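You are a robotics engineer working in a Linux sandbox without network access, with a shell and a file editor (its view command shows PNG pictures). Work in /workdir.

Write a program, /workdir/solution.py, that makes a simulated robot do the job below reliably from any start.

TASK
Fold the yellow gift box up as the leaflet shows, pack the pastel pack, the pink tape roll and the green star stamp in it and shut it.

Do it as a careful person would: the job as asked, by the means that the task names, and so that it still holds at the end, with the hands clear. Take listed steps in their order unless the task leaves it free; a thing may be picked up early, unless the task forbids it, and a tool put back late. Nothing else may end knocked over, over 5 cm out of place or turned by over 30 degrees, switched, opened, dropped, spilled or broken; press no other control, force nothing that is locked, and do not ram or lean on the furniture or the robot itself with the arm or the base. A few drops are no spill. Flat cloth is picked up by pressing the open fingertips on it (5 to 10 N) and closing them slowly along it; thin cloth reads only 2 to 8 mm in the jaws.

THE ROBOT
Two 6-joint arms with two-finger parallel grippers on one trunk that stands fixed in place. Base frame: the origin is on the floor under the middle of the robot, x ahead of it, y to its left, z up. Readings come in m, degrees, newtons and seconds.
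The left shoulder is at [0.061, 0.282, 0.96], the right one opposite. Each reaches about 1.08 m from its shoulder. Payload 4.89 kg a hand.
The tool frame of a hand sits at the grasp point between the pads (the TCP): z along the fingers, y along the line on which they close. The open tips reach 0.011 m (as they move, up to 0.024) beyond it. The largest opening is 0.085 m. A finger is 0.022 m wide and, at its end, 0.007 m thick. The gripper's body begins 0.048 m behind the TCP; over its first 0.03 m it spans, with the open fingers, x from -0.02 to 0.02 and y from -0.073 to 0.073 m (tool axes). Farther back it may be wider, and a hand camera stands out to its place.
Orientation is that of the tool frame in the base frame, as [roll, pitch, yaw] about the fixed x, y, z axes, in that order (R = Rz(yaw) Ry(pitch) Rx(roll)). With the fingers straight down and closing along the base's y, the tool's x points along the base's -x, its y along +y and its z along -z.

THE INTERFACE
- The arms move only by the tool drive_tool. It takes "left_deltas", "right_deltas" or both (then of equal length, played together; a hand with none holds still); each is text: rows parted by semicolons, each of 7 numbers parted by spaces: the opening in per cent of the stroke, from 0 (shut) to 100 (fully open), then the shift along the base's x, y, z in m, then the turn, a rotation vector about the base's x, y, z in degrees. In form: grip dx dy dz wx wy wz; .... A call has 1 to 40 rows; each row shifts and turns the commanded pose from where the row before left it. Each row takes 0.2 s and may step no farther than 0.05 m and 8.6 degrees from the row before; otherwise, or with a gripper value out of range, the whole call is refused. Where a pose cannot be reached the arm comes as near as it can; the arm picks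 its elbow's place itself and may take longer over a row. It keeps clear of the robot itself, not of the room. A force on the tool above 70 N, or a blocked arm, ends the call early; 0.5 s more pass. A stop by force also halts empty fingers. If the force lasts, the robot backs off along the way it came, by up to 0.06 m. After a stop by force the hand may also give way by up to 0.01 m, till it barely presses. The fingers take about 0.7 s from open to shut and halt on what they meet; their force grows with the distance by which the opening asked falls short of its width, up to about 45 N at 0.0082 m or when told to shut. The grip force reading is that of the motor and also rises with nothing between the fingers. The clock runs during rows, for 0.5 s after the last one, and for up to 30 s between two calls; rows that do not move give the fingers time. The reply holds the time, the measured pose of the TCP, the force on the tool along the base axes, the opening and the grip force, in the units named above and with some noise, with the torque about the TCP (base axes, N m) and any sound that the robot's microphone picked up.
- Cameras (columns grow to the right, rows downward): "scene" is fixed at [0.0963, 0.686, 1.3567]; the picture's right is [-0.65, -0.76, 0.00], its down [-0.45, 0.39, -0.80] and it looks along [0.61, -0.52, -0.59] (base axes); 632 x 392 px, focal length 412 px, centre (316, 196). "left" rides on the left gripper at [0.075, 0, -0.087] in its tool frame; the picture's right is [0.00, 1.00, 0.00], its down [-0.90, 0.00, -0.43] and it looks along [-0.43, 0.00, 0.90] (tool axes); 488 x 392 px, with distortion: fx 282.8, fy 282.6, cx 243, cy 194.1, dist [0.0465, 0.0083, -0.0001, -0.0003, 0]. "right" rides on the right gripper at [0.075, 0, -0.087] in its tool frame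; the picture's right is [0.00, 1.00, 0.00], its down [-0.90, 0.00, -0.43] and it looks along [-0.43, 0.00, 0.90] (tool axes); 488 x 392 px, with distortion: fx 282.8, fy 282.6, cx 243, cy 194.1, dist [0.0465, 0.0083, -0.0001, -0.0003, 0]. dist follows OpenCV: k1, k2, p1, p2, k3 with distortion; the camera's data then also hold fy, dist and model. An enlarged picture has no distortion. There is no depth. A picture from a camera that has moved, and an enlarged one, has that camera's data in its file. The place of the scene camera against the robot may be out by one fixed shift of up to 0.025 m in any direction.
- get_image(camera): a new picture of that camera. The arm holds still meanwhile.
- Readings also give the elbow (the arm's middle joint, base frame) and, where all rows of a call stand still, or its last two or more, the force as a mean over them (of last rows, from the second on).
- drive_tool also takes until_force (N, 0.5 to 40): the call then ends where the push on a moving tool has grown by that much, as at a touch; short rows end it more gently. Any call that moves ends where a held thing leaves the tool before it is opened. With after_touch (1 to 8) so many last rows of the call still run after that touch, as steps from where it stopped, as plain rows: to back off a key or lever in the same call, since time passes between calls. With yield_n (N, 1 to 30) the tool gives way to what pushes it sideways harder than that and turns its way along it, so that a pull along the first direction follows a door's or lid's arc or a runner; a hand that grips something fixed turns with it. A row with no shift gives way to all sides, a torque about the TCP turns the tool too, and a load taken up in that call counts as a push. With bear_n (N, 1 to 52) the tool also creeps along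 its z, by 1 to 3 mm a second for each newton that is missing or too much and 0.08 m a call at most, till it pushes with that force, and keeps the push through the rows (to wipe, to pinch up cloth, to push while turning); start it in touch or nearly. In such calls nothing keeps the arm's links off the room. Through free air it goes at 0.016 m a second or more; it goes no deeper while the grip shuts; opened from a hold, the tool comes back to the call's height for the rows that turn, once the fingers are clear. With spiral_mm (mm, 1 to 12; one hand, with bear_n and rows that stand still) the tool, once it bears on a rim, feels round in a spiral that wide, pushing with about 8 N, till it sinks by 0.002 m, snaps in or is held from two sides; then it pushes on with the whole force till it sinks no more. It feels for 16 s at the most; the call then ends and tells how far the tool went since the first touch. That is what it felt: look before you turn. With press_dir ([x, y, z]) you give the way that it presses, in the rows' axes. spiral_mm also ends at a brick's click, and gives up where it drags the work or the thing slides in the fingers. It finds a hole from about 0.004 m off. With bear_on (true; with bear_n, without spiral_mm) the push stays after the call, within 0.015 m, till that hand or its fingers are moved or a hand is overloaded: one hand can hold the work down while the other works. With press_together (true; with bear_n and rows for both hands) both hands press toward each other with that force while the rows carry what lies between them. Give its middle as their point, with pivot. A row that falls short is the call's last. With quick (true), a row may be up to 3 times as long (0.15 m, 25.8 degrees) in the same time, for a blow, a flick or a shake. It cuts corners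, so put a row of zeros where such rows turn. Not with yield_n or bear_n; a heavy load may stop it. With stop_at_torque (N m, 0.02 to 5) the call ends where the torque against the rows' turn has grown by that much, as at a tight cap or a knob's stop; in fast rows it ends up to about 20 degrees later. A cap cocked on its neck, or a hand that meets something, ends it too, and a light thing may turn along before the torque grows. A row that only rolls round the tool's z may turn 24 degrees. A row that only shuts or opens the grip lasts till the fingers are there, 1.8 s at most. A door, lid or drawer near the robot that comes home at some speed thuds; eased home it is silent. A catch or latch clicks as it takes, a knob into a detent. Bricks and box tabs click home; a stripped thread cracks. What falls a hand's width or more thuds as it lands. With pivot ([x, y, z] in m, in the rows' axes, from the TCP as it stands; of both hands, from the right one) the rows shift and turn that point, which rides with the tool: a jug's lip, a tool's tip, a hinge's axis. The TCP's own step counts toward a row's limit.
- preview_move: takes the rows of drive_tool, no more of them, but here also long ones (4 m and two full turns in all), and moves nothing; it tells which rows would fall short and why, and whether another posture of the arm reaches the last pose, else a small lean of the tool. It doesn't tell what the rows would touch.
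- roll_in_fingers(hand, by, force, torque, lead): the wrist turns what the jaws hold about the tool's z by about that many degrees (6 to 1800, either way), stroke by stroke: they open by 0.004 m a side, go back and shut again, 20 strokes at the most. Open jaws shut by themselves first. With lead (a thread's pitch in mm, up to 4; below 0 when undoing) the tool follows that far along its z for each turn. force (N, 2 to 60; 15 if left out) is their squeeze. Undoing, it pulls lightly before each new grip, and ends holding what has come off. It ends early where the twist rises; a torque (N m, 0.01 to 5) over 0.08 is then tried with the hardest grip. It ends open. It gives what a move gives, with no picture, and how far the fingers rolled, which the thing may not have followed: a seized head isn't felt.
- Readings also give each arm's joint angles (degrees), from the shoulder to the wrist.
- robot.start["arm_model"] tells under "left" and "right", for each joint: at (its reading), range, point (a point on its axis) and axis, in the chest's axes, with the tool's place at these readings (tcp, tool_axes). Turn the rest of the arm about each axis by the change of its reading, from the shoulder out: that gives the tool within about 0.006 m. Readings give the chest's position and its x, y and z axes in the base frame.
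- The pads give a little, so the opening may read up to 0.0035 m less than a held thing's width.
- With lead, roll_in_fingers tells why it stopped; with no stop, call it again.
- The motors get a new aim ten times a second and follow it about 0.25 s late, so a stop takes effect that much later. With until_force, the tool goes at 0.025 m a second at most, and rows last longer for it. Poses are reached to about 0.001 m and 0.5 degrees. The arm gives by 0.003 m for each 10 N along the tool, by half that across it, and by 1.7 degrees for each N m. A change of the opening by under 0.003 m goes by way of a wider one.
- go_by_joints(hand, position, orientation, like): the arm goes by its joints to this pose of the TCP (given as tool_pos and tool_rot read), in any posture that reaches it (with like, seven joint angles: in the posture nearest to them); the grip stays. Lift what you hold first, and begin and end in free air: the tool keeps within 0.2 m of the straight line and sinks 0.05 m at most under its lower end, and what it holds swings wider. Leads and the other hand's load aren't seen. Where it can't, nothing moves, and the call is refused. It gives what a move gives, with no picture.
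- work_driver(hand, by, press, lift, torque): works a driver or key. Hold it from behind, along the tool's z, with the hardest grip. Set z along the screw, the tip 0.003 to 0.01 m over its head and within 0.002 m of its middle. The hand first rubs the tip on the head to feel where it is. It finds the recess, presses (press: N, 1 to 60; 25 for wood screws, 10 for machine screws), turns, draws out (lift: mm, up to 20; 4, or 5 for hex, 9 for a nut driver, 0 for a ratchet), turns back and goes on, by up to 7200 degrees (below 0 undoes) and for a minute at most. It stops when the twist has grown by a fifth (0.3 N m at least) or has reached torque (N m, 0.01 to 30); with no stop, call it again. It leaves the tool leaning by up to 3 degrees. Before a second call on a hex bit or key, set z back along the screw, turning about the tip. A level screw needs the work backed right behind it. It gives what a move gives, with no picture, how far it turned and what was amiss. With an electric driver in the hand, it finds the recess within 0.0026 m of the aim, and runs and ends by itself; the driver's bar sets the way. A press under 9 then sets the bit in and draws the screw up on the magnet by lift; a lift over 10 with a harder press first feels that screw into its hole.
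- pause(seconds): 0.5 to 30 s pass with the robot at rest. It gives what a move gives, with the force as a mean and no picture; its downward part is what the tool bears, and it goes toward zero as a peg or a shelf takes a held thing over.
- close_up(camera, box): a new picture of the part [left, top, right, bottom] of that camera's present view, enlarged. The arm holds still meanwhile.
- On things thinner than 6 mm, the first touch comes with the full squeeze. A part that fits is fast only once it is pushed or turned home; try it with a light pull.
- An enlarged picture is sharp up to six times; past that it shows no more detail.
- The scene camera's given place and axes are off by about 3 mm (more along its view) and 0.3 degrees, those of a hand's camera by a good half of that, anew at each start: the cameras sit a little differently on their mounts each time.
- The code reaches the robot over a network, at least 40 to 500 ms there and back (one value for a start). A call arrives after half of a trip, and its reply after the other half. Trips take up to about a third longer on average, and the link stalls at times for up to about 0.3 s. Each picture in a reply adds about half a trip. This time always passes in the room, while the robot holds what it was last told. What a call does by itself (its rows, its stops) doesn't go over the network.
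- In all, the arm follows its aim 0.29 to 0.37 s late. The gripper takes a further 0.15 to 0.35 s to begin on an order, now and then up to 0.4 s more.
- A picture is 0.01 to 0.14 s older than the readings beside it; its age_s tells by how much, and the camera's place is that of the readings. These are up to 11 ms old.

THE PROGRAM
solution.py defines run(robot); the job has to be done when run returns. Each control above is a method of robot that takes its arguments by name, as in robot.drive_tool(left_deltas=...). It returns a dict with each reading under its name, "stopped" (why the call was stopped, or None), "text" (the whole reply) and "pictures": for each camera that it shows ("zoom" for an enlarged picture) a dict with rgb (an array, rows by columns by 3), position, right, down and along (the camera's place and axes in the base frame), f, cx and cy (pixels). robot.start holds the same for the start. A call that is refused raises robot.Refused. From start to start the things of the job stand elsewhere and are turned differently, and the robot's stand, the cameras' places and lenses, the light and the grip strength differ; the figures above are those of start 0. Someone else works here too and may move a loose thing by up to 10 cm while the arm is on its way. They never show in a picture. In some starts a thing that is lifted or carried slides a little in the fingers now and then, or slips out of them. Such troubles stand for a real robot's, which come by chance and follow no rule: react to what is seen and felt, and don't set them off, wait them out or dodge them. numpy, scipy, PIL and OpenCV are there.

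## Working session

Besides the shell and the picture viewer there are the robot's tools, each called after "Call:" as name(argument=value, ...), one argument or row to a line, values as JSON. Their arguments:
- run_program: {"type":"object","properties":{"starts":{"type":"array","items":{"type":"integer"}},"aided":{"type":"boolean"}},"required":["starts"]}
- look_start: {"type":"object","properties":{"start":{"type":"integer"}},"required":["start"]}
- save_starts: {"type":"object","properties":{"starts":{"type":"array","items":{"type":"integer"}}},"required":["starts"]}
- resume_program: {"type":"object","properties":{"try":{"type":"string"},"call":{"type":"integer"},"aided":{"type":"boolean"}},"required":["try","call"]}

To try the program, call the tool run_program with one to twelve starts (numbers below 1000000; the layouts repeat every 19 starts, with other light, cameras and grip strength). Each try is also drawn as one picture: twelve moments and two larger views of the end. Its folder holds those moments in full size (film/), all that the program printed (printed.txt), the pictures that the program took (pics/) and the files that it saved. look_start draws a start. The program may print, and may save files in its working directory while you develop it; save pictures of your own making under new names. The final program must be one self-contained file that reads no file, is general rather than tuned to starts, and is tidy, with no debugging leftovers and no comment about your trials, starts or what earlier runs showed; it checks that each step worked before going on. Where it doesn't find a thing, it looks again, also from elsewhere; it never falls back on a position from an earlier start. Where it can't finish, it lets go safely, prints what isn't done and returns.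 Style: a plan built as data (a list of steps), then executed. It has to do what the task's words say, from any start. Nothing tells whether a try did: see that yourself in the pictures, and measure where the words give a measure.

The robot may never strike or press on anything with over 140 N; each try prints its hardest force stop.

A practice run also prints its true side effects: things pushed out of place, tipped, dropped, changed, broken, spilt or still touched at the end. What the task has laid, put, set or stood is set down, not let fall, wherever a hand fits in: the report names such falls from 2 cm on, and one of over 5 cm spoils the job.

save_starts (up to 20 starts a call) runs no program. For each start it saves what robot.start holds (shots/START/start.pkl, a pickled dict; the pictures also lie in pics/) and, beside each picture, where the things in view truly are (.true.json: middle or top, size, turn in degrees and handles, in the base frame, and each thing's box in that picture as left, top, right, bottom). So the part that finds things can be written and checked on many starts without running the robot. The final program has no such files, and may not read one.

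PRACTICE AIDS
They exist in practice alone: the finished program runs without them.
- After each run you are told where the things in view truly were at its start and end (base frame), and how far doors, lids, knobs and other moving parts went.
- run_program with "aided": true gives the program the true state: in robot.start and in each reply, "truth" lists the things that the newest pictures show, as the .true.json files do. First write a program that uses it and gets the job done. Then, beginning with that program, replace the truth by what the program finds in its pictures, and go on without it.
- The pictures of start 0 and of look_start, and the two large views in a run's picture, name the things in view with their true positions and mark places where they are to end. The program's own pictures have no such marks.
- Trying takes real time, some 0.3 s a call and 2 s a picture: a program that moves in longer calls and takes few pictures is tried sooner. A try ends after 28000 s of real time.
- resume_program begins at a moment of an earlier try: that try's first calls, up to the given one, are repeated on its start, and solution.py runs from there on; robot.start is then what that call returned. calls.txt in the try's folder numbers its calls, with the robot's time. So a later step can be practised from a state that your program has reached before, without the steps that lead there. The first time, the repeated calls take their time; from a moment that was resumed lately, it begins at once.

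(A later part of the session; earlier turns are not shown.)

```bash
cd /workdir; cat solution.py
```

```text
"""Fold a roll-end gift box from its flat blank, pack three things in it and shut it.

Lengths are in mm and angles in degrees, except at the robot's interface.
The box frame lies on the table under the middle of the base panel: u runs
across the box (away from the robot), v from the front wall to the lid, z up.
"""
import re
from collections import Counter, namedtuple
from contextlib import suppress
from itertools import product

import cv2
import numpy as np
from scipy.spatial.transform import Rotation

HANDS = ("left", "right")


class Trouble(Exception):
    """A step did not have the effect that it should have."""


def require(condition, trouble):
    if not condition:
        raise Trouble(trouble)


# ---------------------------------------------------------------- geometry

def vec(*parts):
    return np.array(parts, float)


U, V, UP = vec(1, 0, 0), vec(0, 1, 0), vec(0, 0, 1)


def unit(a):
    return np.asarray(a, float) / np.linalg.norm(a)


def sin(deg):
    return np.sin(np.radians(deg))


def cos(deg):
    return np.cos(np.radians(deg))


def turn(axis, deg):
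    return Rotation.from_rotvec(unit(axis) * np.radians(deg)).as_matrix()


def rotvec(matrix):
    return np.degrees(Rotation.from_matrix(matrix).as_rotvec())


def aim(fingers, camera_side):
    """Tool axes with z along `fingers` and x as near to `camera_side` as can be."""
    z = unit(fingers)
    x = unit(camera_side - z * (camera_side @ z))
    return np.column_stack([x, np.cross(z, x), z])


def leaning(toward, deg):
    """Direction of the fingers when the wrist leans by `deg` toward a level direction."""
    return -UP * cos(deg) - unit(toward) * sin(deg)


def sweep(start, end, step):
    """Values from just after `start` up to `end`, at most `step` apart."""
    return np.linspace(start, end, max(1, int(np.ceil(abs(end - start) / step))) + 1)[1:]


# ---------------------------------------------------------------- the hands

SHOULDERS = {"left": vec(60, 420, 0), "right": vec(60, -420, 0)}
STROKE = 85.0
PAD_HALF_WIDTH, PAD_THICK, FINGER_THICK = 11.0, 6.5, 13.0

# A pose of the TCP, the opening there (None: as it is) and the longest row on the way to it.
Way = namedtuple("Way", "pos rot gap step", defaults=(None, 45.0))


def tip_depth(gap):
    """How far the fingertips reach beyond the TCP at this opening."""
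    return 24 + 57 * (np.sqrt(1 - (gap / 114 - 0.103) ** 2) - 0.9947)


class Frame:
    """A level frame on the table."""

    def __init__(self, origin, yaw):
        self.origin, self.yaw = np.array(origin, float), float(yaw)
        self.axes = turn(UP, yaw)

    def to_base(self, point):
        return self.origin + np.asarray(point, float) @ self.axes.T

    def from_base(self, point):
        return (point - self.origin) @ self.axes

    def way(self, point, rot, gap=0.0, spot=(0, 0), step=45.0):
        """The waypoint that puts a spot (tool x, y) of the fingertips' end on a point of this frame."""
        rot = self.axes @ rot
        return Way(self.to_base(point) - rot @ vec(*spot, tip_depth(gap)), rot, gap, step)


class Arms:
    """Turns waypoints into the rows of drive_tool and keeps track of the commanded poses."""

    def __init__(self, robot):
        self.robot, self.reading, self.clicks = robot, robot.start, 0
        self.command = {hand: Way(*self.pose(hand), self.opening(hand)) for hand in HANDS}

    def pose(self, hand):
        return (1000 * vec(*self.reading[hand + "_tool_pos"]),
                Rotation.from_euler("xyz", self.reading[hand + "_tool_rot"], degrees=True).as_matrix())

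    def opening(self, hand):
        return float(np.clip(1000 * self.reading[hand + "_gripper_width"], 0, STROKE))

    def force(self, hand):
        return vec(*self.reading[hand + "_contact_force"])

    def tip(self, hand, spot=(0, 0)):
        pos, rot = self.pose(hand)
        return pos + rot @ vec(*spot, tip_depth(self.opening(hand)))

    def shifted(self, hand, by=(0, 0, 0), gap=None, step=45.0):
        """The commanded pose, shifted along the base's axes."""
        return Way(self.command[hand].pos + by, self.command[hand].rot, gap, step)

    def settle(self, hands):
        """Take the poses that these hands have as the commanded ones."""
        self.command.update({hand: Way(*self.pose(hand), self.command[hand].gap) for hand in hands})

    def settle_if_bent(self, hand):
        """A hand that opens under a load may stay where the load had bent it."""
        (pos, rot), command = self.pose(hand), self.command[hand]
        if np.linalg.norm(pos - command.pos) > 2 or np.linalg.norm(rotvec(rot @ command.rot.T)) > 1.2:
            self.settle([hand])

    def _round_the_near_side(self, hand, ways):
        """The wrist cannot turn its camera away from the shoulder, so a wide turn may have to go the long way round."""
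        for last, way in zip([self.command[hand], *ways], ways):
            twist, home = rotvec(way.rot @ last.rot.T), (SHOULDERS[hand] - way.pos) * (1, 1, 0)
            if np.linalg.norm(twist) > 120:
                halfway = turn(twist, np.linalg.norm(twist) / 2) @ last.rot
                if halfway[:, 0] @ home < 0:
                    yield way._replace(pos=(last.pos + way.pos) / 2, rot=halfway @ turn(UP, 180))
            yield way

    def _poses(self, hand, ways):
        last, poses, pace = self.command[hand], [], 0
        for way in self._round_the_near_side(hand, ways):
            gap = last.gap if way.gap is None else way.gap
            shift, twist = way.pos - last.pos, rotvec(way.rot @ last.rot.T)
            roll = np.linalg.norm(np.cross(twist, last.rot[:, 2])) < 1e-3 and np.linalg.norm(shift) < 1e-3
            count = max(1, int(np.ceil(max(np.linalg.norm(shift) / way.step,
                                           np.linalg.norm(twist) / (22 if roll else 8.3)))))
            if pace > 14 and way.step < 12:  # The arm lags, so it has to catch up before a gentle move.
                poses += [last] * 3
            pace = np.linalg.norm(shift) / count
            for part in np.arange(1, count + 1) / count:
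                rot = Rotation.from_rotvec(np.radians(twist * part)).as_matrix() @ last.rot
                poses.append(Way(last.pos + shift * part, rot, gap))
            last = poses[-1]
        return poses

    def _rows(self, hand, poses):
        chain = [self.command[hand], *poses]
        self.command[hand] = chain[-1]
        return "; ".join("%.1f %.5f %.5f %.5f %.3f %.3f %.3f"
                         % (100 * b.gap / STROKE, *(b.pos - a.pos) / 1000, *rotvec(b.rot @ a.rot.T))
                         for a, b in zip(chain, chain[1:]))

    def move(self, ways, carrying=False, **options):
        """Play the waypoints of one or both hands; tells whether a touch or a lost load ended the move."""
        poses = {hand: self._poses(hand, hand_ways) for hand, hand_ways in ways.items() if hand_ways}
        if not poses:
            return False
        done = min(40, max(map(len, poses.values())))
        rows = {hand + "_deltas": self._rows(hand, (path + path[-1:] * done)[:done]) for hand, path in poses.items()}
        self.reading = self.robot.drive_tool(**rows, **options)
        text, stopped = self.reading["text"], self.reading["stopped"]
        self.clicks += "".join(re.findall(r"heard:.*", text)).count("click")
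        short, row = re.search(r"short by ([\d.]+) m and ([\d.]+) degrees", text), re.search(r"row (\d+)", text)
        if stopped:
            # A stop makes the measured poses the commanded ones, so a hand that held the box has to press again.
            meant = dict(self.command)
            self.settle(HANDS)
            lost = "left the tool" in stopped
            require(lost or "until_force" in options, stopped)
            self.move({hand: [meant[hand]._replace(step=6)] * 2 for hand in HANDS if hand not in poses
                       and np.linalg.norm(meant[hand].pos - self.command[hand].pos) > 2})
            if carrying or not lost:
                return True
            done = max(1, int(row.group(1)) - 1) if row else done
        elif short:
            self.settle(poses)
            require(float(short.group(1)) < 0.005 and float(short.group(2)) < 7, "a hand fell short of its pose")
            done = int(row.group(1))
        return self.move({hand: path[done:] for hand, path in poses.items()}, carrying, **options)


# ---------------------------------------------------------------- the blank

CARD = 2.7
AXIS = CARD / 2

# A panel turns about the line through `hinge` that is square to `out`; its outline is that of the flat blank.
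Panel = namedtuple("Panel", "parent hinge out outline")


def blank_panels():
    def band(start, end, half_start, half_end):
        return [(-half_start, start), (half_start, start), (half_end, end), (-half_end, end)]

    panels = {"base": Panel(None, (0, 0), V, band(-96.5, 96.5, 101.5, 101.5)),
              "front wall": Panel("base", (0, -96.5), -V, band(-96.5, -147.5, 102, 102)),
              "wall top": Panel("front wall", (0, -147.5), -V, band(-147.5 + AXIS, -154.5 - AXIS, 100, 100)),
              "inner wall": Panel("wall top", (0, -154.5), -V, band(-154.5, -204.3, 98.5, 96)),
              "back wall": Panel("base", (0, 96.5), V, band(96.5, 147.5, 102, 102)),
              "lid": Panel("back wall", (0, 147.5), V, band(147.5, 330.2, 97, 97)),
              "tuck flap": Panel("lid", (0, 330.2), V, band(330.2, 373, 92, 81))}
    ear = np.array([(105, 93.5), (150, 93.5), (150, 132), (141, 152), (105, 152)])
    wing = np.array([(97, 152), (116, 164), (131, 182), (139.5, 201), (139.5, 307), (97, 323)])
    for name, side in (("near", -1), ("far", 1)):
        panels[name + " side"] = Panel("base", (101.5 * side, 0), U * side,
                                       [(u * side, v) for v, u in band(101.5, 152, 93.5, 93.5)])
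        panels[name + " wing"] = Panel("lid", (97 * side, 0), U * side, wing * (side, 1))
        for which, end in (("front", -1), ("back", 1)):
            panels[f"{name} {which} ear"] = Panel(name + " side", (0, 93.5 * end), V * end, ear * (side, end))
    return panels


PANELS = blank_panels()


def folded(angles):
    """The corners of both faces of each panel in the box frame, with the creases at these angles."""
    placed, corners = {None: (np.eye(3), np.zeros(3))}, {}
    for name, panel in PANELS.items():
        rot, shift = placed[panel.parent]
        hinge, fold = vec(*panel.hinge, AXIS), turn(np.cross(panel.out, UP), angles.get(name, 0))
        rot, shift = placed[name] = rot @ fold, shift + rot @ (hinge - fold @ hinge)
        corners[name] = np.array([(u, v, z) for z in (0, CARD) for u, v in panel.outline]) @ rot.T + shift
    return corners


# ---------------------------------------------------------------- pictures

class Picture:
    """A camera's picture without its distortion. `mount` corrects the camera's place (mm) and aim (degrees)."""

    def __init__(self, data, mount=np.zeros(6)):
        self.rgb, self.f, self.centre = data["rgb"], data["f"], vec(data["cx"], data["cy"])
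        if data.get("dist") is not None:
            lens = lambda fy: np.array([(self.f, 0, data["cx"]), (0, fy, data["cy"]), (0, 0, 1)])
            self.rgb = cv2.undistort(self.rgb, lens(data["fy"]), vec(*data["dist"]), None, lens(self.f))
        self.given = 1000 * vec(*data["position"]), np.column_stack([data["right"], data["down"], data["along"]])
        self.remount(mount)
        red, green, blue = cv2.GaussianBlur(self.rgb.astype(np.float32) + 1, (0, 0), 0.7).transpose(2, 0, 1)
        yellow = np.clip((0.42 - blue / green) / 0.08, -1, 1)
        yellow[(green < 0.48 * red) | (green > 1.05 * red)] = -1
        # 1 on card, -1 on anything else, 0 where the black fingers hide what is there.
        self.card = np.where(np.maximum(red, green) < np.where(yellow > 0, 30, 62), 0, yellow).astype(np.float32)

    def remount(self, mount):
        position, axes = self.given
        self.position = position + axes @ mount[:3]
        self.axes = axes @ Rotation.from_rotvec(np.radians(mount[3:])).as_matrix()

    def project(self, points):
        seen = (points - self.position) @ self.axes
        return self.centre + self.f * seen[..., :2] / np.maximum(seen[..., 2:], 5)

    def on_level(self, pixels, z):
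        """Where the rays through these pixels meet the level at height z."""
        flat = (np.asarray(pixels, float) - self.centre) / self.f
        rays = np.concatenate([flat, np.ones_like(flat[..., :1])], -1) @ self.axes.T
        return self.position + rays * (z - self.position[2]) / rays[..., 2:]

    def near_face(self, frame, panel):
        """Which of a panel's corners belong to the face that the camera sees; the cut edges aren't yellow."""
        count = len(panel) // 2
        from_above = (panel[count] - panel[0]) @ (frame.from_base(self.position) - panel[0]) > AXIS * CARD
        return np.arange(count) + count * from_above

    def silhouette(self, frame, corners):
        return paint([self.project(frame.to_base(panel[self.near_face(frame, panel)])) for panel in corners.values()],
                     self.card.shape)


def sample(image, pixels):
    return cv2.remap(image, pixels.astype(np.float32), None, cv2.INTER_LINEAR)


def paint(shapes, size):
    """A mask of the convex hulls of some sets of pixels."""
    mask = np.zeros(size, np.uint8)
    for pixels in shapes:
        eighths = np.round(np.clip(pixels, -9999, 9999) * 8).astype(np.int32)
        cv2.fillConvexPoly(mask, cv2.convexHull(eighths), 1, shift=3)
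    return mask


def search(picture, evidence, parts, near, reach, cell, yaws):
    """Where within `reach` of the frame `near` a thing of convex parts best covers the evidence in a picture.

    Gives the frame, and a score that is 1 when the evidence fills the thing's outline and ends there.
    """
    half = int(max(np.linalg.norm(part[:, :2], axis=1).max() + part[:, 2].max() for part in parts) / cell) + 8
    steps = np.arange(-half - int(reach / cell), half + int(reach / cell) + 1) * cell
    grid = np.stack(np.meshgrid(steps, steps, [0]), -1)[:, :, 0] + near.origin
    seen, eye, best = sample(evidence, picture.project(grid)), picture.position - near.origin, (near, -1)
    for yaw in yaws:
        shadows = [eye[:2] + (part - eye)[:, :2] * eye[2] / np.maximum(eye[2] - part[:, 2:], 0.2 * eye[2])
                   for part in (part @ turn(UP, yaw).T for part in parts)]
        inside = paint([shadow / cell + half for shadow in shadows], (2 * half + 1,) * 2)
        around = cv2.dilate(inside, np.ones((11, 11), np.uint8)) - inside
        pattern = (inside / inside.sum() - around / max(1, around.sum())) / 2
        _, score, _, place = cv2.minMaxLoc(cv2.matchTemplate(seen, pattern.astype(np.float32), cv2.TM_CCORR))
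        if score > best[1]:
            best = Frame(grid[place[1] + half, place[0] + half], yaw), score
    return best


def search_box(picture, angles, near):
    return search(picture, picture.card, list(folded(angles).values()), near, 300, 5, range(-45, 46, 3))[0]
< truncated lines 331-910 >
....arms.shifted("left", gap=50)] * 3)
    job.move(left=[flat(-8, 4, 50, 144), flat(50, 4, 50, 144, 15), flat(50, 70, 50, 150)])


def fold_tuck_flap(job):
    """Pinch the tuck flap and bend it over; the lid sinks a little meanwhile."""
    def at(angle, gap, depth, wall=33, step=45):
        hinge, along, inward = lid_frame(wall, 3)
        out = along * cos(angle) + inward * sin(angle)
        return job.box.way(hinge + along * 182.7 + out * depth, aim(-out, -U), gap, step=step)

    pinching = lambda angle, wall: at(angle, 3, 12, wall)._replace(gap=0)
    job.hold(FLOOR_HOLD, 40)
    job.move(left=[job.rise("left", 230), job.box.way((0, 380, 240), from_behind(50), 85),
                   at(0, 85, 90), at(0, 85, 60)])
    job.move(left=[at(0, 85, 12, step=15), pinching(0, 33)])
    job.move(left=[pinching(0, 33)])
    require(1 < job.arms.opening("left") < 6, "the fingers missed the tuck flap")
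    job.move(left=[pinching(angle, np.interp(angle, (40, 135), (33, 18))) for angle in sweep(0, 135, 8)])
    job.robot.pause(seconds=4)
    job.move(left=[pinching(angle, np.interp(angle, (81, 135), (36, 18))) for angle in sweep(135, 81, 8)])
    job.move(left=[at(81, 25, 12, 36)] * 3 + [at(81, 25, 90, 36)])
    job.angles["back wall"] = 26


def shut_lid(job):
    """Push the lid over from behind. The right fingers, on the front wall, hold the box and guide the flap inside."""
    def on_wall_top(lean, z, step=45, v=0):
        """The fingers' end across the top of the front wall, jutting 4 mm over its inner edge."""
        return job.box.way((0, v - 97.8, 53.7 + z), aim(leaning(-V, lean), -V), spot=(2.7, 0), step=step)

    def on_lid(wall, lid, reach, step=25):
        hinge, along, inward = lid_frame(wall, lid)
        lean = np.interp(wall + lid, (60, 110, 170), (55, 42, 40))
        return job.against(hinge + along * reach, -inward, from_behind(lean), step)

    def push(force, *lids):
        ways = [on_lid(92, lid, np.interp(lid, (10, 50, 67), (30, 55, 85)), 10) for lid in lids]
        return job.move({"until_force": force}, left=ways)

    behind = lambda v, z, step=45: job.box.way((0, v, z), from_behind(55), step=step)
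    height = lambda: job.box.from_base(job.arms.tip("left"))[2]
    job.look(creases=("back wall", "lid") if job.angles["lid"] > 20 else (), views=ASIDE + VIEWS["left"])
    job.move(left=[job.rise("left", 260), behind(380, 260)])
    pinch_front(job)
    release_front(job)
    job.move(right=[on_wall_top(30, 40), on_wall_top(30, 8)] + [on_wall_top(30, -12, 3, 1)] * 3)
    require(job.felt("right")[2] > 10, "the fingers missed the top of the front wall")
    job.move(left=[behind(380, 28), behind(290, 28, 25)])
    # The back wall has to stand before the lid bends, or the wings land on the ears; so the finger nears the crease.
    job.move(left=[on_lid(wall, wall / 12, 150 + wall / 4) for wall in sweep(13, 75, 7)]
             + [on_lid(75, 6, 30), on_lid(92, 10, 30, 8)])
    require(not push(16, 20, 30, 40, 50, 60), "a wing caught on a side wall")
    push(7, 67)
    job.move(right=[on_wall_top(lean, -12, 3) for lean in (24, 17, 10)])
    require(not push(22, 71, 75, 78, 81) and height() < 72.5, "the tuck flap caught on the front wall")
    job.move(right=[on_wall_top(10, 3, 4), on_wall_top(15, 3, 4, -14)])
    push(25, 86, 89, 92, 95)
    job.robot.pause(seconds=5)
    require(height() < 57, "the lid did not go down")
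    job.move(right=[job.rise("right")], left=[job.rise("left")])


# ---------------------------------------------------------------- packing

WALL_HEIGHT = 54
TRAY_FLOOR = 6
REACH = 915  # of upright fingers from the shoulder; each degree that the wrist leans homeward adds about 3.3 mm

# Places of the right fingertips (x, y, height over the table) from which its camera sees the things.
SURVEY = [(700, -200, 260), (760, -20, 220), (760, -380, 220), (560, -120, 220)]
Grasp = namedtuple("Grasp", "point rot lean width gap")


def clearance(points, frame, size):
    """How far points stay outside a block that stands on a frame's origin."""
    beyond = abs(frame.from_base(points) - UP * size[2] / 2) - vec(*size) / 2
    return np.min(np.linalg.norm(np.maximum(beyond, 0), axis=1) + np.minimum(beyond.max(1), 0))


def hand_points(way):
    """Points on the outside of the open fingers and their links."""
    tip = tip_depth(way.gap)
    profile = ((11, 0, 0), (11, 7, 0), (11, 13, 10), (11, 13, 22), (15, 20, 36), (19, 30, 50))
    return way.pos + np.array([(x * half, y * (way.gap / 2 + thick), tip - back) for x in (-1, 0, 1) for y in (-1, 1)
                               for half, thick, back in profile]) @ way.rot.T


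def in_box(job, point):
    return np.all(abs(job.box.from_base(point)[:2]) < (101, 96))


def obstacles(job, thing):
    """The blocks that the hand has to keep off when it takes a thing."""
    blocks = [(seen.frame, seen.size) for other, seen in job.things.items() if other != thing.name]
    part = lambda u, v, size: (Frame(job.box.to_base((u, v, 0)), job.box.yaw), (*size, WALL_HEIGHT))
    if in_box(job, job.things[thing.name].frame.origin):
        return blocks + [part(150 * side, 0, (100, 300)) for side in (-1, 1)] + [part(0, -138, (300, 100))] + [
            part(93 * side, 142, (100, 100)) for side in (-1, 1)]
    return blocks + [part(0, 0, (206, 196))]


def choose_grasp(job, thing):
    """The way to take a thing that leaves the fingers most room and is within reach."""
    seen = job.things[thing.name]
    home = (SHOULDERS["right"] - seen.frame.origin) * (1, 1, 0)
    length, width, height = seen.size
    if thing.round and height < width:
        choices = [(yaw, width) for yaw in range(0, 360, 15)]
    else:
        choices = [(0, width), (180, width)] + [(yaw, length) for yaw in (90, 270) if length < 60 and not thing.round]
    graded = []
    for yaw, across in choices:
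        toward = turn(UP, seen.frame.yaw + yaw) @ U
        facing, short = toward @ unit(home), np.linalg.norm(home) - REACH
        lean = np.clip(short / (3.3 * max(facing, 0.01)), 22, 35) if facing > 0.3 else 22
        for spare in (18, 10):
            grasp = Grasp(seen.frame.origin, aim(leaning(toward, lean), toward), lean, across, across + spare)
            points = hand_points(grasp_way(grasp, grasp.point, grasp.gap))
            room = min(clearance(points, *block) for block in obstacles(job, thing))
            graded.append((min(room, 6) + 3 * facing + spare / 4 - across / 20 - 50 * (facing < -0.5)
                           - max(0, short - 3.3 * lean * facing) / 3, grasp))
    return max(graded, key=lambda choice: choice[0])[1]


def grasp_way(grasp, point, gap, rot=None, step=45):
    """The waypoint with the pads' middles beside a thing on `point`, and their lower corners at its level."""
    rot = grasp.rot if rot is None else rot
    return Way(point + UP * PAD_HALF_WIDTH * sin(grasp.lean) - rot[:, 2] * tip_depth(gap)
               + rot[:, 2] * (1, 1, 0) * 5, rot, gap, step)


def see_things(job, wanted):
    """Note the things that the right camera sees now; tells whether the wanted one is among them."""
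    picture, found = job.picture("right"), False
    for thing in THINGS:
        seen = sight(picture, thing, job.box.origin[2] + TRAY_FLOOR - 1)
        if seen and in_box(job, seen.frame.origin):
            seen = sight(picture, thing, job.box.origin[2] + CARD)
        if seen:
            job.things[thing.name] = seen
            found = found or thing is wanted
    return found


def find_thing(job, thing):
    level = job.box.origin[2]
    places = [Way(vec(x, y, level + z + 24), UPRIGHT, STROKE) for x, y, z in SURVEY]
    places += [job.box.way(point, aim(-UP, camera_side), STROKE)
               for point, camera_side in (((-20, -60, 170), -V), ((-40, 20, 170), -U))]
    if thing.name in job.things:
        near = job.things[thing.name].frame.origin
        places.sort(key=lambda place: np.linalg.norm((place.pos - near)[:2]))
    for place in places:
        job.move(right=[job.rise("right"), place])
        if see_things(job, thing):
            return
    raise Trouble(f"the {thing.name} is not to be seen")


def pick(job, thing):
    """Take a thing, with the fingers feeling for what it lies on."""
    for _ in range(4):
        grasp = choose_grasp(job, thing)
        lookout = grasp.point + UP * 90 - grasp.rot[:, 2] * (30, 30, 0)
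        job.move(right=[job.rise("right"), grasp_way(grasp, lookout, STROKE)])
        if not see_things(job, thing):
            find_thing(job, thing)
        elif np.linalg.norm(job.things[thing.name].frame.origin - grasp.point) < 25:
            break
    grasp, height = choose_grasp(job, thing), job.things[thing.name].size[2]
    at = lambda z, gap, step=45: grasp_way(grasp, grasp.point + UP * z, gap, step=step)
    job.move(right=[at(75, grasp.gap)] * 2 + [at(max(height + 8, 60 * in_box(job, grasp.point)), grasp.gap, 25)])
    touched = job.move({"until_force": 4}, right=[at(-10, grasp.gap, 5)])
    floor = (job.arms.pose("right")[0] - at(0, grasp.gap).pos)[2]
    require(touched and floor < 8, f"the fingers did not get down beside the {thing.name}")
    job.move(right=[at(floor + 1.5, grasp.width)._replace(gap=None)] * 2)
    job.move(right=[job.arms.shifted("right", gap=0)])
    require(abs(job.arms.opening("right") - grasp.width) < 7, f"the fingers missed the {thing.name}")
    return grasp


def set_down(job, grasp, point, rot):
    """Lower what the right hand holds till it rests, and let go; tells how far above `point` that was."""
    goal = grasp_way(grasp, point, grasp.width, rot, 5)._replace(gap=0)
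    for force in (4, 14):  # The harder push levels a thing that has tipped in the fingers.
        job.move({"until_force": force}, right=[goal._replace(pos=goal.pos - UP * 8)])
        above = (job.arms.pose("right")[0] - goal.pos)[2]
        if above < 6:
            break
    job.move(right=[job.arms.shifted("right", gap=grasp.width + 11)] * 2)
    job.move(right=[job.rise("right", 80)._replace(step=20)])
    return above


def is_packed(job, thing):
    """Whether the thing was last seen on the box's floor, clear of where the wings and the tuck flap come down."""
    seen = job.things[thing.name]
    corners = job.box.from_base(seen.frame.to_base(dict(resting_shapes(thing))[seen.size]))
    return np.all(corners.min(0)[:2] > (-88, -80)) and np.all(corners.max(0) < (88, 88, 48))


def pack(job, thing, spot):
    """Carry a thing over the front wall and set it down on a spot of the box's floor."""
    def carry(*stops):
        ways = [grasp_way(grasp, vec(*point[:2], job.box.origin[2] + z), grasp.width, rot, 25)._replace(gap=0)
                for point, z, rot in stops]
        lost = job.move({"carrying": True}, right=ways)
        require(not lost and job.arms.opening("right") > grasp.width - 10,
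                f"the {thing.name} slipped out of the fingers")

    job.look(views=ASIDE)
    find_thing(job, thing)
    grasp, over = pick(job, thing), WALL_HEIGHT + 14
    square = lambda: job.box.axes @ aim(leaning(-U, grasp.lean), -U)
    if in_box(job, grasp.point):
        carry((grasp.point, over, None))
    else:
        before = job.box.to_base((-20, -200, 0))
        carry((grasp.point, 40, None), (before, 40, square()))
        job.look(views=ASIDE)
        carry((before, over, square()))
    floor = job.box.to_base((*spot, CARD))
    carry((floor, over, square()))
    set_down(job, grasp, floor, square())
    job.things[thing.name] = Sighting(Frame(floor, job.box.yaw), job.things[thing.name].size, 0)
    find_thing(job, thing)
    job.look(views=ASIDE)
    require(is_packed(job, thing), f"the {thing.name} does not lie well in the box")


# ---------------------------------------------------------------- the plan

# `creases` gives the angles that a step should leave, each as (least, expected, most); `camera` checks them.
# After a trouble the work is taken up again `back` steps earlier.
Step = namedtuple("Step", "name action arguments creases camera back", defaults=((), {}, "left", 0))
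UP_STRAIGHT, TURNED_IN = (80, 89, 104), (60, 90, 125)
TRIES = 5

PLAN = [
    Step("find the blank", find_blank),
    Step("measure the blank", measure_blank),
    Step("raise the near side", raise_side, (-1,), {"near side": UP_STRAIGHT}),
    Step("draw the box near", draw_near),
    Step("raise the far side", raise_side, (1,), {"far side": UP_STRAIGHT}),
    Step("fold the far back ear in", fold_ear, (1, 1), {"far back ear": TURNED_IN}),
    Step("fold the near back ear in", fold_ear, (-1, 1), {"near back ear": TURNED_IN}),
    Step("fold the far front ear in", fold_ear, (1, -1), {"far front ear": TURNED_IN}),
    Step("fold the near front ear in", fold_ear, (-1, -1), {"near front ear": TURNED_IN}, "right"),
    Step("raise the front wall", raise_front, (), {"front wall": (35, 50, 100), "wall top": (30, 54, 100)}, "right"),
    Step("roll the inner wall over", roll_inner_wall, (),
         {"front wall": UP_STRAIGHT, "wall top": TURNED_IN, "inner wall": TURNED_IN}, "right", back=1),
    Step("turn the box", turn_box),
    Step("raise the back wall and the lid", raise_back, (), {"back wall": (22, 32, 44), "lid": (-6, 4, 14)}),
    Step("fold the near wing in", fold_wing, (-1,), {"near wing": (88, 94, 115)}),
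    Step("fold the far wing in", fold_wing, (1,), {"far wing": (88, 94, 115)}),
    Step("fold the tuck flap in", fold_tuck_flap, (), {"tuck flap": (60, 78, 100)}),
    Step("pack the pastel pack", pack, (PACK, (10, 44))),
    Step("pack the pink tape roll", pack, (TAPE, (-42, -24))),
    Step("pack the green star stamp", pack, (STAMP, (14, -24))),
    Step("shut the lid", shut_lid, (), {"back wall": (80, 88, 100), "lid": (82, 92, 100)}),
]


def read_outcome(job, step):
    if step.creases:
        job.angles.update({name: expected for name, (_, expected, _) in step.creases.items()})
        job.look(step.camera, step.creases)


def carry_out(job, step):
    """Do a step and see that it has left its creases as it should; tells whether it has."""
    try:
        step.action(job, *step.arguments)
        read_outcome(job, step)
        for name, (least, _, most) in step.creases.items():
            require(least <= job.angles[name] <= most, f"the {name} stands at {job.angles[name]:.0f} degrees")
        return True
    except (Trouble, job.robot.Refused) as trouble:
        print(f"Trouble in '{step.name}': {trouble}")
    job.let_go()
    with suppress(Trouble, job.robot.Refused):
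        read_outcome(job, step)
    return False


def run(robot):
    job, number, troubles = Job(robot), 0, Counter()
    while number < len(PLAN):
        if carry_out(job, PLAN[number]):
            number += 1
            continue
        troubles[number] += 1
        if troubles[number] == TRIES:
            print("Not done:", "; ".join(step.name for step in PLAN[number:]))
            return
        number -= PLAN[number].back
    print("The box is folded, packed and shut.")
```

```bash
cd /workdir; sed -n 325,640p solution.py
```

```text
            best = Frame(grid[place[1] + half, place[0] + half], yaw), score
    return best


def search_box(picture, angles, near):
    return search(picture, picture.card, list(folded(angles).values()), near, 300, 5, range(-45, 46, 3))[0]


Rim = namedtuple("Rim", "ends part normal pixel matched judged")


def trace_rim(picture, frame, angles, reach):
    """Points on the box's outline, each with the nearest border of the yellow within `reach` pixels."""
    corners = folded(angles)
    ends, parts, first = [], [], 0
    for panel in corners.values():
        face = picture.near_face(frame, panel)
        shape = picture.project(frame.to_base(panel[face])).astype(np.float32)
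        hull = face[cv2.convexHull(shape, returnPoints=False).ravel()]
        for a, b in zip(hull, np.roll(hull, -1)):
            count = int(np.linalg.norm(panel[a] - panel[b]) / 6)
            ends += [(first + a, first + b)] * count
            parts += list((np.arange(count) + 0.5) / count)
        first += len(panel)
    ends, parts = np.array(ends), np.array(parts)[:, None]
    points = frame.to_base(np.vstack(list(corners.values())))
    a, b = points[ends[:, 0]], points[ends[:, 1]]
    pixels = picture.project(a + (b - a) * parts)
    along = picture.project(a + (b - a) * (parts + 0.001)) - pixels
    normals = along[:, ::-1] * (1, -1) / (np.linalg.norm(along, axis=1, keepdims=True) + 1e-9)
    across = lambda steps: pixels[:, None] + normals[:, None] * np.asarray(steps)[:, None]
    on_rim = ~sample(picture.silhouette(frame, corners), across([2.5, 4, 6])).any(1)
    steps = np.arange(-reach - 3, reach + 4)
    profile = sample(picture.card, across(steps))
    inner, outer = profile[:, 3:-4], profile[:, 4:-3]
    border = (inner > 0) & (outer <= 0) & (profile[:, :-7] > 0.4) & (profile[:, 7:] < -0.4)
    offsets = steps[3:-4] + inner / np.maximum(inner - outer, 1e-6)
    nearest = np.where(border, abs(offsets), np.inf).argmin(1)
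    offset = offsets[np.arange(len(pixels)), nearest]
    found = on_rim & border.any(1)
    judged = on_rim & sample(picture.card, across([-4, 4])).all(1)
    return Rim(ends[found], parts[found], normals[found], (pixels + normals * offset[:, None])[found],
               np.sum(found & (abs(offset) < 1.5)), np.sum(judged))


Fit = namedtuple("Fit", "frame angles mount matched share")


def fit_box(pictures, frame, angles, loose=None, mount=None, doubt=(100, 100, 0.01, 30)):
    """Fit the box's outline to the yellow in pictures of one camera.

    `doubt` is that of the frame's x, y, z and yaw. `loose` names the creases that are fitted too, each with
    its doubt. Given a `mount`, the camera's seat on its hand is fitted as well.
    """
    loose = loose or {}
    doubt = vec(*doubt, *loose.values(), *([] if mount is None else [2, 2, 2, 0.2, 0.2, 0.2]))

    def state(x):
        if mount is not None:
            for picture in pictures:
                picture.remount(mount + x[-6:])
        return (Frame(frame.origin + x[:3], frame.yaw + x[3]),
                {**angles, **{name: angles.get(name, 0) + change for name, change in zip(loose, x[4:])}})

    def misses(x):
        trial, trial_angles = state(x)
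        points, found = trial.to_base(np.vstack(list(folded(trial_angles).values()))), []
        for picture, rim in zip(pictures, rims):
            a, b = points[rim.ends[:, 0]], points[rim.ends[:, 1]]
            found.append(np.sum((picture.project(a + (b - a) * rim.part) - rim.pixel) * rim.normal, 1))
        return np.concatenate(found)

    x = np.zeros(len(doubt))
    for reach in (24, 16, 10, 6, 4, 3, 3):
        rims = [trace_rim(picture, *state(x), reach) for picture in pictures]
        miss = misses(x)
        slope = np.column_stack([(misses(x + 0.01 * step) - miss) / 0.01 for step in np.eye(len(x))])
        change = np.zeros(len(x))
        for _ in range(6):
            weight = 1 / (1 + ((miss + slope @ change) / (reach / 4)) ** 2) / (reach / 2) ** 2
            change = -np.linalg.solve(slope.T * weight @ slope + np.diag(doubt ** -2.0),
                                      slope.T @ (weight * miss) + x / doubt ** 2)
        x = x + change
    matched = sum(rim.matched for rim in rims)
    return Fit(*state(x), None if mount is None else mount + x[-6:], matched,
               matched / max(1, sum(rim.judged for rim in rims)))


def read_creases(picture, frame, angles, names):
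    """The angles of some creases that explain the yellow best; in doubt, those nearest to the expected ones."""
    expected = vec(*(angles[name] for name in names))

    def merit(trial):
        covered = picture.silhouette(frame, folded({**angles, **dict(zip(names, trial))}))
        return np.sum(picture.card * covered) - 4 * np.sum(abs(trial - expected))

    best = expected
    for changes in (range(-96, 49, 4 * len(names) or 4), (-4, 0, 4), (-4, -2, 0, 2, 4), (-1, 0, 1)):
        best = max((best + change for change in product(changes, repeat=len(names))), key=merit)
    return {**angles, **dict(zip(names, best))}


# ---------------------------------------------------------------- the things to pack

# `shows` tells how much of a thing's outline each colour fills at the least; the first one gives it away.
Thing = namedtuple("Thing", "name size round bevel shows")
PACK = Thing("pastel pack", (90, 50, 16), False, 0, {"white or blue": 0.45, "green or blue": 0.025})
TAPE = Thing("pink tape roll", (44, 44, 16), True, 0, {"pink": 0.35})
STAMP = Thing("green star stamp", (40, 30, 18), False, 2.5, {"green": 0.15})
THINGS = (PACK, TAPE, STAMP)

# How a thing lies: its frame has u along its length, and `size` is its length, width and height as it lies.
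Sighting = namedtuple("Sighting", "frame size score")


def colours(picture):
    """Masks of the things' colours, judged against the wood of the table, and of all that is not wood or card."""
    red, green, blue = cv2.GaussianBlur(picture.rgb.astype(np.float32) + 1, (0, 0), 0.7).transpose(2, 0, 1)
    bluish, greenish = blue / green, green / red
    wood = (abs(greenish - 0.78) < 0.14) & (abs(bluish - 0.6) < 0.12) & (green > 50)
    bluish = bluish / (np.median(bluish[wood]) if wood.mean() > 0.03 else 0.62)
    greenish = greenish / (np.median(greenish[wood]) if wood.mean() > 0.03 else 0.78)
    navy = (blue > 1.25 * red) & (blue > 20)
    lit = (np.maximum(red, green) > 58) | navy | (green > 1.3 * red) & (green > 25)
    masks = {"white or blue": (bluish > 1.22) & (greenish > 1.03),
             "pink": (bluish > 1.4) & (greenish > 0.55) & (greenish < 0.97),
             "green": (bluish < 1.25) & (greenish > 1.35),
             "green or blue": (greenish > 1.4) | navy,
             "any": (bluish > 1.22) | (greenish > 1.25) | (greenish < 0.78)}
    return {name: (mask & lit).astype(np.uint8) for name, mask in masks.items()}, lit


def resting_shapes(thing):
    """Size and corners of a thing for each way in which it can lie, the flat way first."""
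    length, width, height = thing.size
    if thing.round:
        ring = np.array([(length / 2 * cos(a), length / 2 * sin(a), z) for a in range(0, 360, 20) for z in (0, height)])
        return [(thing.size, ring), ((length, height, length), ring[:, (0, 2, 1)] + (0, -height / 2, length / 2))]
    cube = np.array([(x, y, z) for x in (-0.5, 0.5) for y in (-0.5, 0.5) for z in (-0.5, 0.5)])
    return [(size, np.vstack([cube * (size - 2 * thing.bevel * cut) for cut in 1 - np.eye(3)]) + UP * size[2] / 2)
            for size in (thing.size, (length, height, width), (width, height, length))]


def sight(picture, thing, level):
    """The best sighting of a thing that rests at about this level, or None."""
    masks, lit = colours(picture)
    own = masks[next(iter(thing.shows))]
    closed, best = cv2.morphologyEx(own, cv2.MORPH_CLOSE, np.ones((5, 5), np.uint8)), None
    for contour in cv2.findContours(closed, cv2.RETR_EXTERNAL, cv2.CHAIN_APPROX_SIMPLE)[0]:
        blob = cv2.convexHull(contour)[:, 0]
        outline = picture.on_level(blob, level + thing.size[2] / 2)
        area = cv2.contourArea(outline[:, :2].astype(np.float32)) / (thing.size[0] * thing.size[1])
        middle = (outline.min(0) + outline.max(0)) / 2
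        if len(blob) < 4 or not 0.15 < area < 3 or not 0 < (middle - picture.position) @ picture.axes[:, 2] < 1200:
            continue
        filled = paint([blob], own.shape) | (own if thing.round else masks["any"])
        evidence = np.where(filled, 1, np.where(lit, -1, 0)).astype(np.float32)
        for rank, (size, corners) in enumerate(resting_shapes(thing)):
            yaws = [0] if thing.round and not rank else range(-90, 90, 5)
            frame, score = search(picture, evidence, [corners], Frame((*middle[:2], level), 0), 24, 1.2, yaws)
            score -= 0.05 * bool(rank)
            inside = paint([picture.project(frame.to_base(corners))], own.shape) > 0
            if score > (best.score if best else 0.62) and all(masks[colour][inside].mean() > share
                                                              for colour, share in thing.shows.items()):
                best = Sighting(frame, size, score)
    return best


# ---------------------------------------------------------------- the state of the job, looking and holding

OTHER = {"left": "right", "right": "left"}
UPRIGHT = aim(-UP, -U)
CLEAR = 110
GIVE = vec(0.3, 0.3, 0.48)  # mm that the arm gives for each newton
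TIP_CORNERS = [vec(a * x, b * y, -back) for a in (-1, 1) for b in (-1, 1) for x, y, back in (
    (PAD_HALF_WIDTH, PAD_THICK, 0), (PAD_HALF_WIDTH, PAD_THICK, 24), (8, FINGER_THICK, 7), (8, FINGER_THICK, 24))]

# Places of the fingertips over the box from which a hand's camera sees it, each with the camera's side of the hand.
VIEWS = {"left": [((0, 150, 230), V), ((-40, 170, 240), -U), ((0, 190, 240), -V)],
         "right": [((-70, -130, 220), -U), ((-60, -190, 200), -V)]}
# Views of the left camera that leave the right hand room over the box.
ASIDE = [((-40, 300, 280), V), ((-60, 320, 280), -V)]

# Where and how shut fingers press the card to the table. `toward` is the way that the wrist leans (None: homeward).
Hold = namedtuple("Hold", "hand point toward lean", defaults=(None, 30))


class Job:
    """What is known of the box and the things, and the moves that many steps share."""

    def __init__(self, robot):
        self.robot, self.arms = robot, Arms(robot)
        self.box, self.first_place = None, None
        self.angles = dict.fromkeys(PANELS, 0.0)
        self.mounts = {hand: np.zeros(6) for hand in HANDS}
        self.holding = {}
        self.things = {}

    def move(self, options=None, **ways):
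        for hand in ways:
            self.holding.pop(hand, None)
        return self.arms.move(ways, **(options or {}))

    def headroom(self):
        """A height at which the fingertips pass over the box."""
        return CLEAR + max(0, folded(self.angles)["tuck flap"][:, 2].max() - 60)

    def rise(self, hand, height=CLEAR):
        """The waypoint straight above the hand with its tips at least this high."""
        command = self.arms.command[hand]
        low = self.box.from_base(command.pos + command.rot[:, 2] * tip_depth(command.gap))[2]
        return self.arms.shifted(hand, UP * max(0, height - low))

    def homeward(self, hand, point):
        """The level direction from a point of the box to this arm's shoulder, in the box frame."""
        way = self.box.from_base(SHOULDERS[hand]) - vec(*point[:2], 0)
        return unit(vec(*way[:2], 0))

    def felt(self, hand):
        return self.arms.force(hand) @ self.box.axes

    def against(self, point, outside, rot, step=45):
        """The waypoint at which the shut fingers, with their end over `point`, touch a panel's outer face."""
        reach = max(-(rot @ corner) @ outside for corner in TIP_CORNERS)
        return self.box.way(point + outside * (AXIS + reach), rot, step=step)

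    def picture(self, hand):
        return Picture(self.robot.get_image(camera=hand)["pictures"][hand], self.mounts[hand])

    def go_to_view(self, hand, point, camera_side):
        way = self.box.way(point, aim(-UP, camera_side))
        if np.linalg.norm(way.pos - self.arms.command[hand].pos) > 15:
            self.move(**{hand: [self.rise(hand, self.headroom())] + [way] * 3})

    def bent_creases(self):
        """The creases that are no longer flat, each with the doubt of its angle."""
        return {name: 3 for name, angle in self.angles.items() if angle}

    def look(self, hand="left", creases=(), views=None):
        """Find the box again, and read the angles of some creases."""
        loose, merit = self.bent_creases(), lambda fit: fit.matched * fit.share ** 2
        for view in views or VIEWS[hand]:
            self.go_to_view(hand, *view)
            picture = self.picture(hand)
            fit = fit_box([picture], self.box, self.angles, loose)
            if fit.share < 0.85:
                shapes = [self.angles] + [read_creases(picture, self.box, self.angles, creases)] * bool(creases)
                anew = max((fit_box([picture], guess, angles, loose) for angles in shapes
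                            for guess in (self.box, search_box(picture, angles, self.box))), key=merit)
                fit = anew if merit(anew) > 1.25 * merit(fit) else fit
            if fit.share > 0.65 and fit.matched > 70:
                self.box = fit.frame
                expected = {name: self.angles[name] for name in creases}
                read = read_creases(picture, fit.frame, {**fit.angles, **expected}, creases)
                self.angles.update({name: read[name] for name in creases})
                return
        raise Trouble("the box is not to be seen")

    def calibrate(self, hand, views, doubt):
        """Find how a camera sits on its hand, from views of the box at rest. `doubt` is that of the box's place."""
        pictures = []
        for view in views:
            self.go_to_view(hand, *view)
            pictures.append(self.picture(hand))
        fit = fit_box(pictures, self.box, self.angles, self.bent_creases(),
                      mount=np.zeros(6), doubt=(doubt, doubt, 0.01, doubt / 3))
        require(fit.share > 0.65, "the views of the box do not agree")
        self.box, self.mounts[hand] = fit.frame, fit.mount

    def firm(self, hand, force):
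        """Make the table push on the holding hand with this force."""
        for _ in range(3):
            missing = force - self.felt(hand)
            if np.linalg.norm(missing) < 5:
                break
            self.arms.move({hand: [self.arms.shifted(hand, self.box.axes @ (-missing * GIVE), step=6)] * 3})

    def hold(self, hold, force, push=0 * U):
        """Have the box held down, braced against a coming push; the other camera sees that it is still in place."""
        hand, other = hold.hand, OTHER[hold.hand]
        while self.holding.get(hand) is not hold:
            self.go_to_view(other, *VIEWS[other][0])
            home = self.homeward(hand, hold.point)
            toward = home if hold.toward is None else unit(hold.toward)
            rot = aim(leaning(toward, hold.lean), np.cross(UP, toward))
            spot, aimed_at = (0, -PAD_THICK * np.sign(rot[2, 1])), self.box
            at = lambda z, step=45, aside=0: aimed_at.way(vec(*hold.point, z) + aside, rot, spot=spot, step=step)
            self.move(**{hand: [self.rise(hand), at(CLEAR)]})
            self.look(other)
            if apart(self.box, aimed_at) > 12:
                continue
            aside = home * 0.085 * force - push * GIVE
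            self.move(**{hand: [at(14), at(0, 5)] + [at(CARD - force * GIVE[2], 6, aside)] * 3})
            require(self.felt(hand)[2] > force / 3, "the holding hand did not meet the card")
            self.holding[hand] = hold
            if self.first_place is None:
                self.box = Frame((*self.box.origin[:2], self.arms.tip(hand, spot)[2]), self.box.yaw)
        self.firm(hand, UP * force + push)

    def let_go(self):
        """Set down and release what the fingers hold, and draw both hands back along their fingers and up."""
        for hand in HANDS:
            pinching = self.arms.opening(hand) > self.arms.command[hand].gap + 1.5
            gap = min(STROKE, self.arms.opening(hand) + 16) if pinching else None
            try:
                if pinching and self.arms.opening(hand) > 5 * CARD:
                    self.move({"until_force": 4}, **{hand: [self.arms.shifted(hand, -80 * UP, step=5)]})
                self.move(**{hand: [self.arms.shifted(hand, gap=gap)] * 4})
                self.move(**{hand: [self.arms.shifted(hand, -60 * self.arms.command[hand].rot[:, 2], step=15)]})
                if self.box:
                    self.move(**{hand: [self.rise(hand, self.headroom())._replace(step=25)] * 4})
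                self.arms.settle([hand])
            except (Trouble, self.robot.Refused) as trouble:
                print(f"The {hand} hand could not draw back all the way: {trouble}")
```

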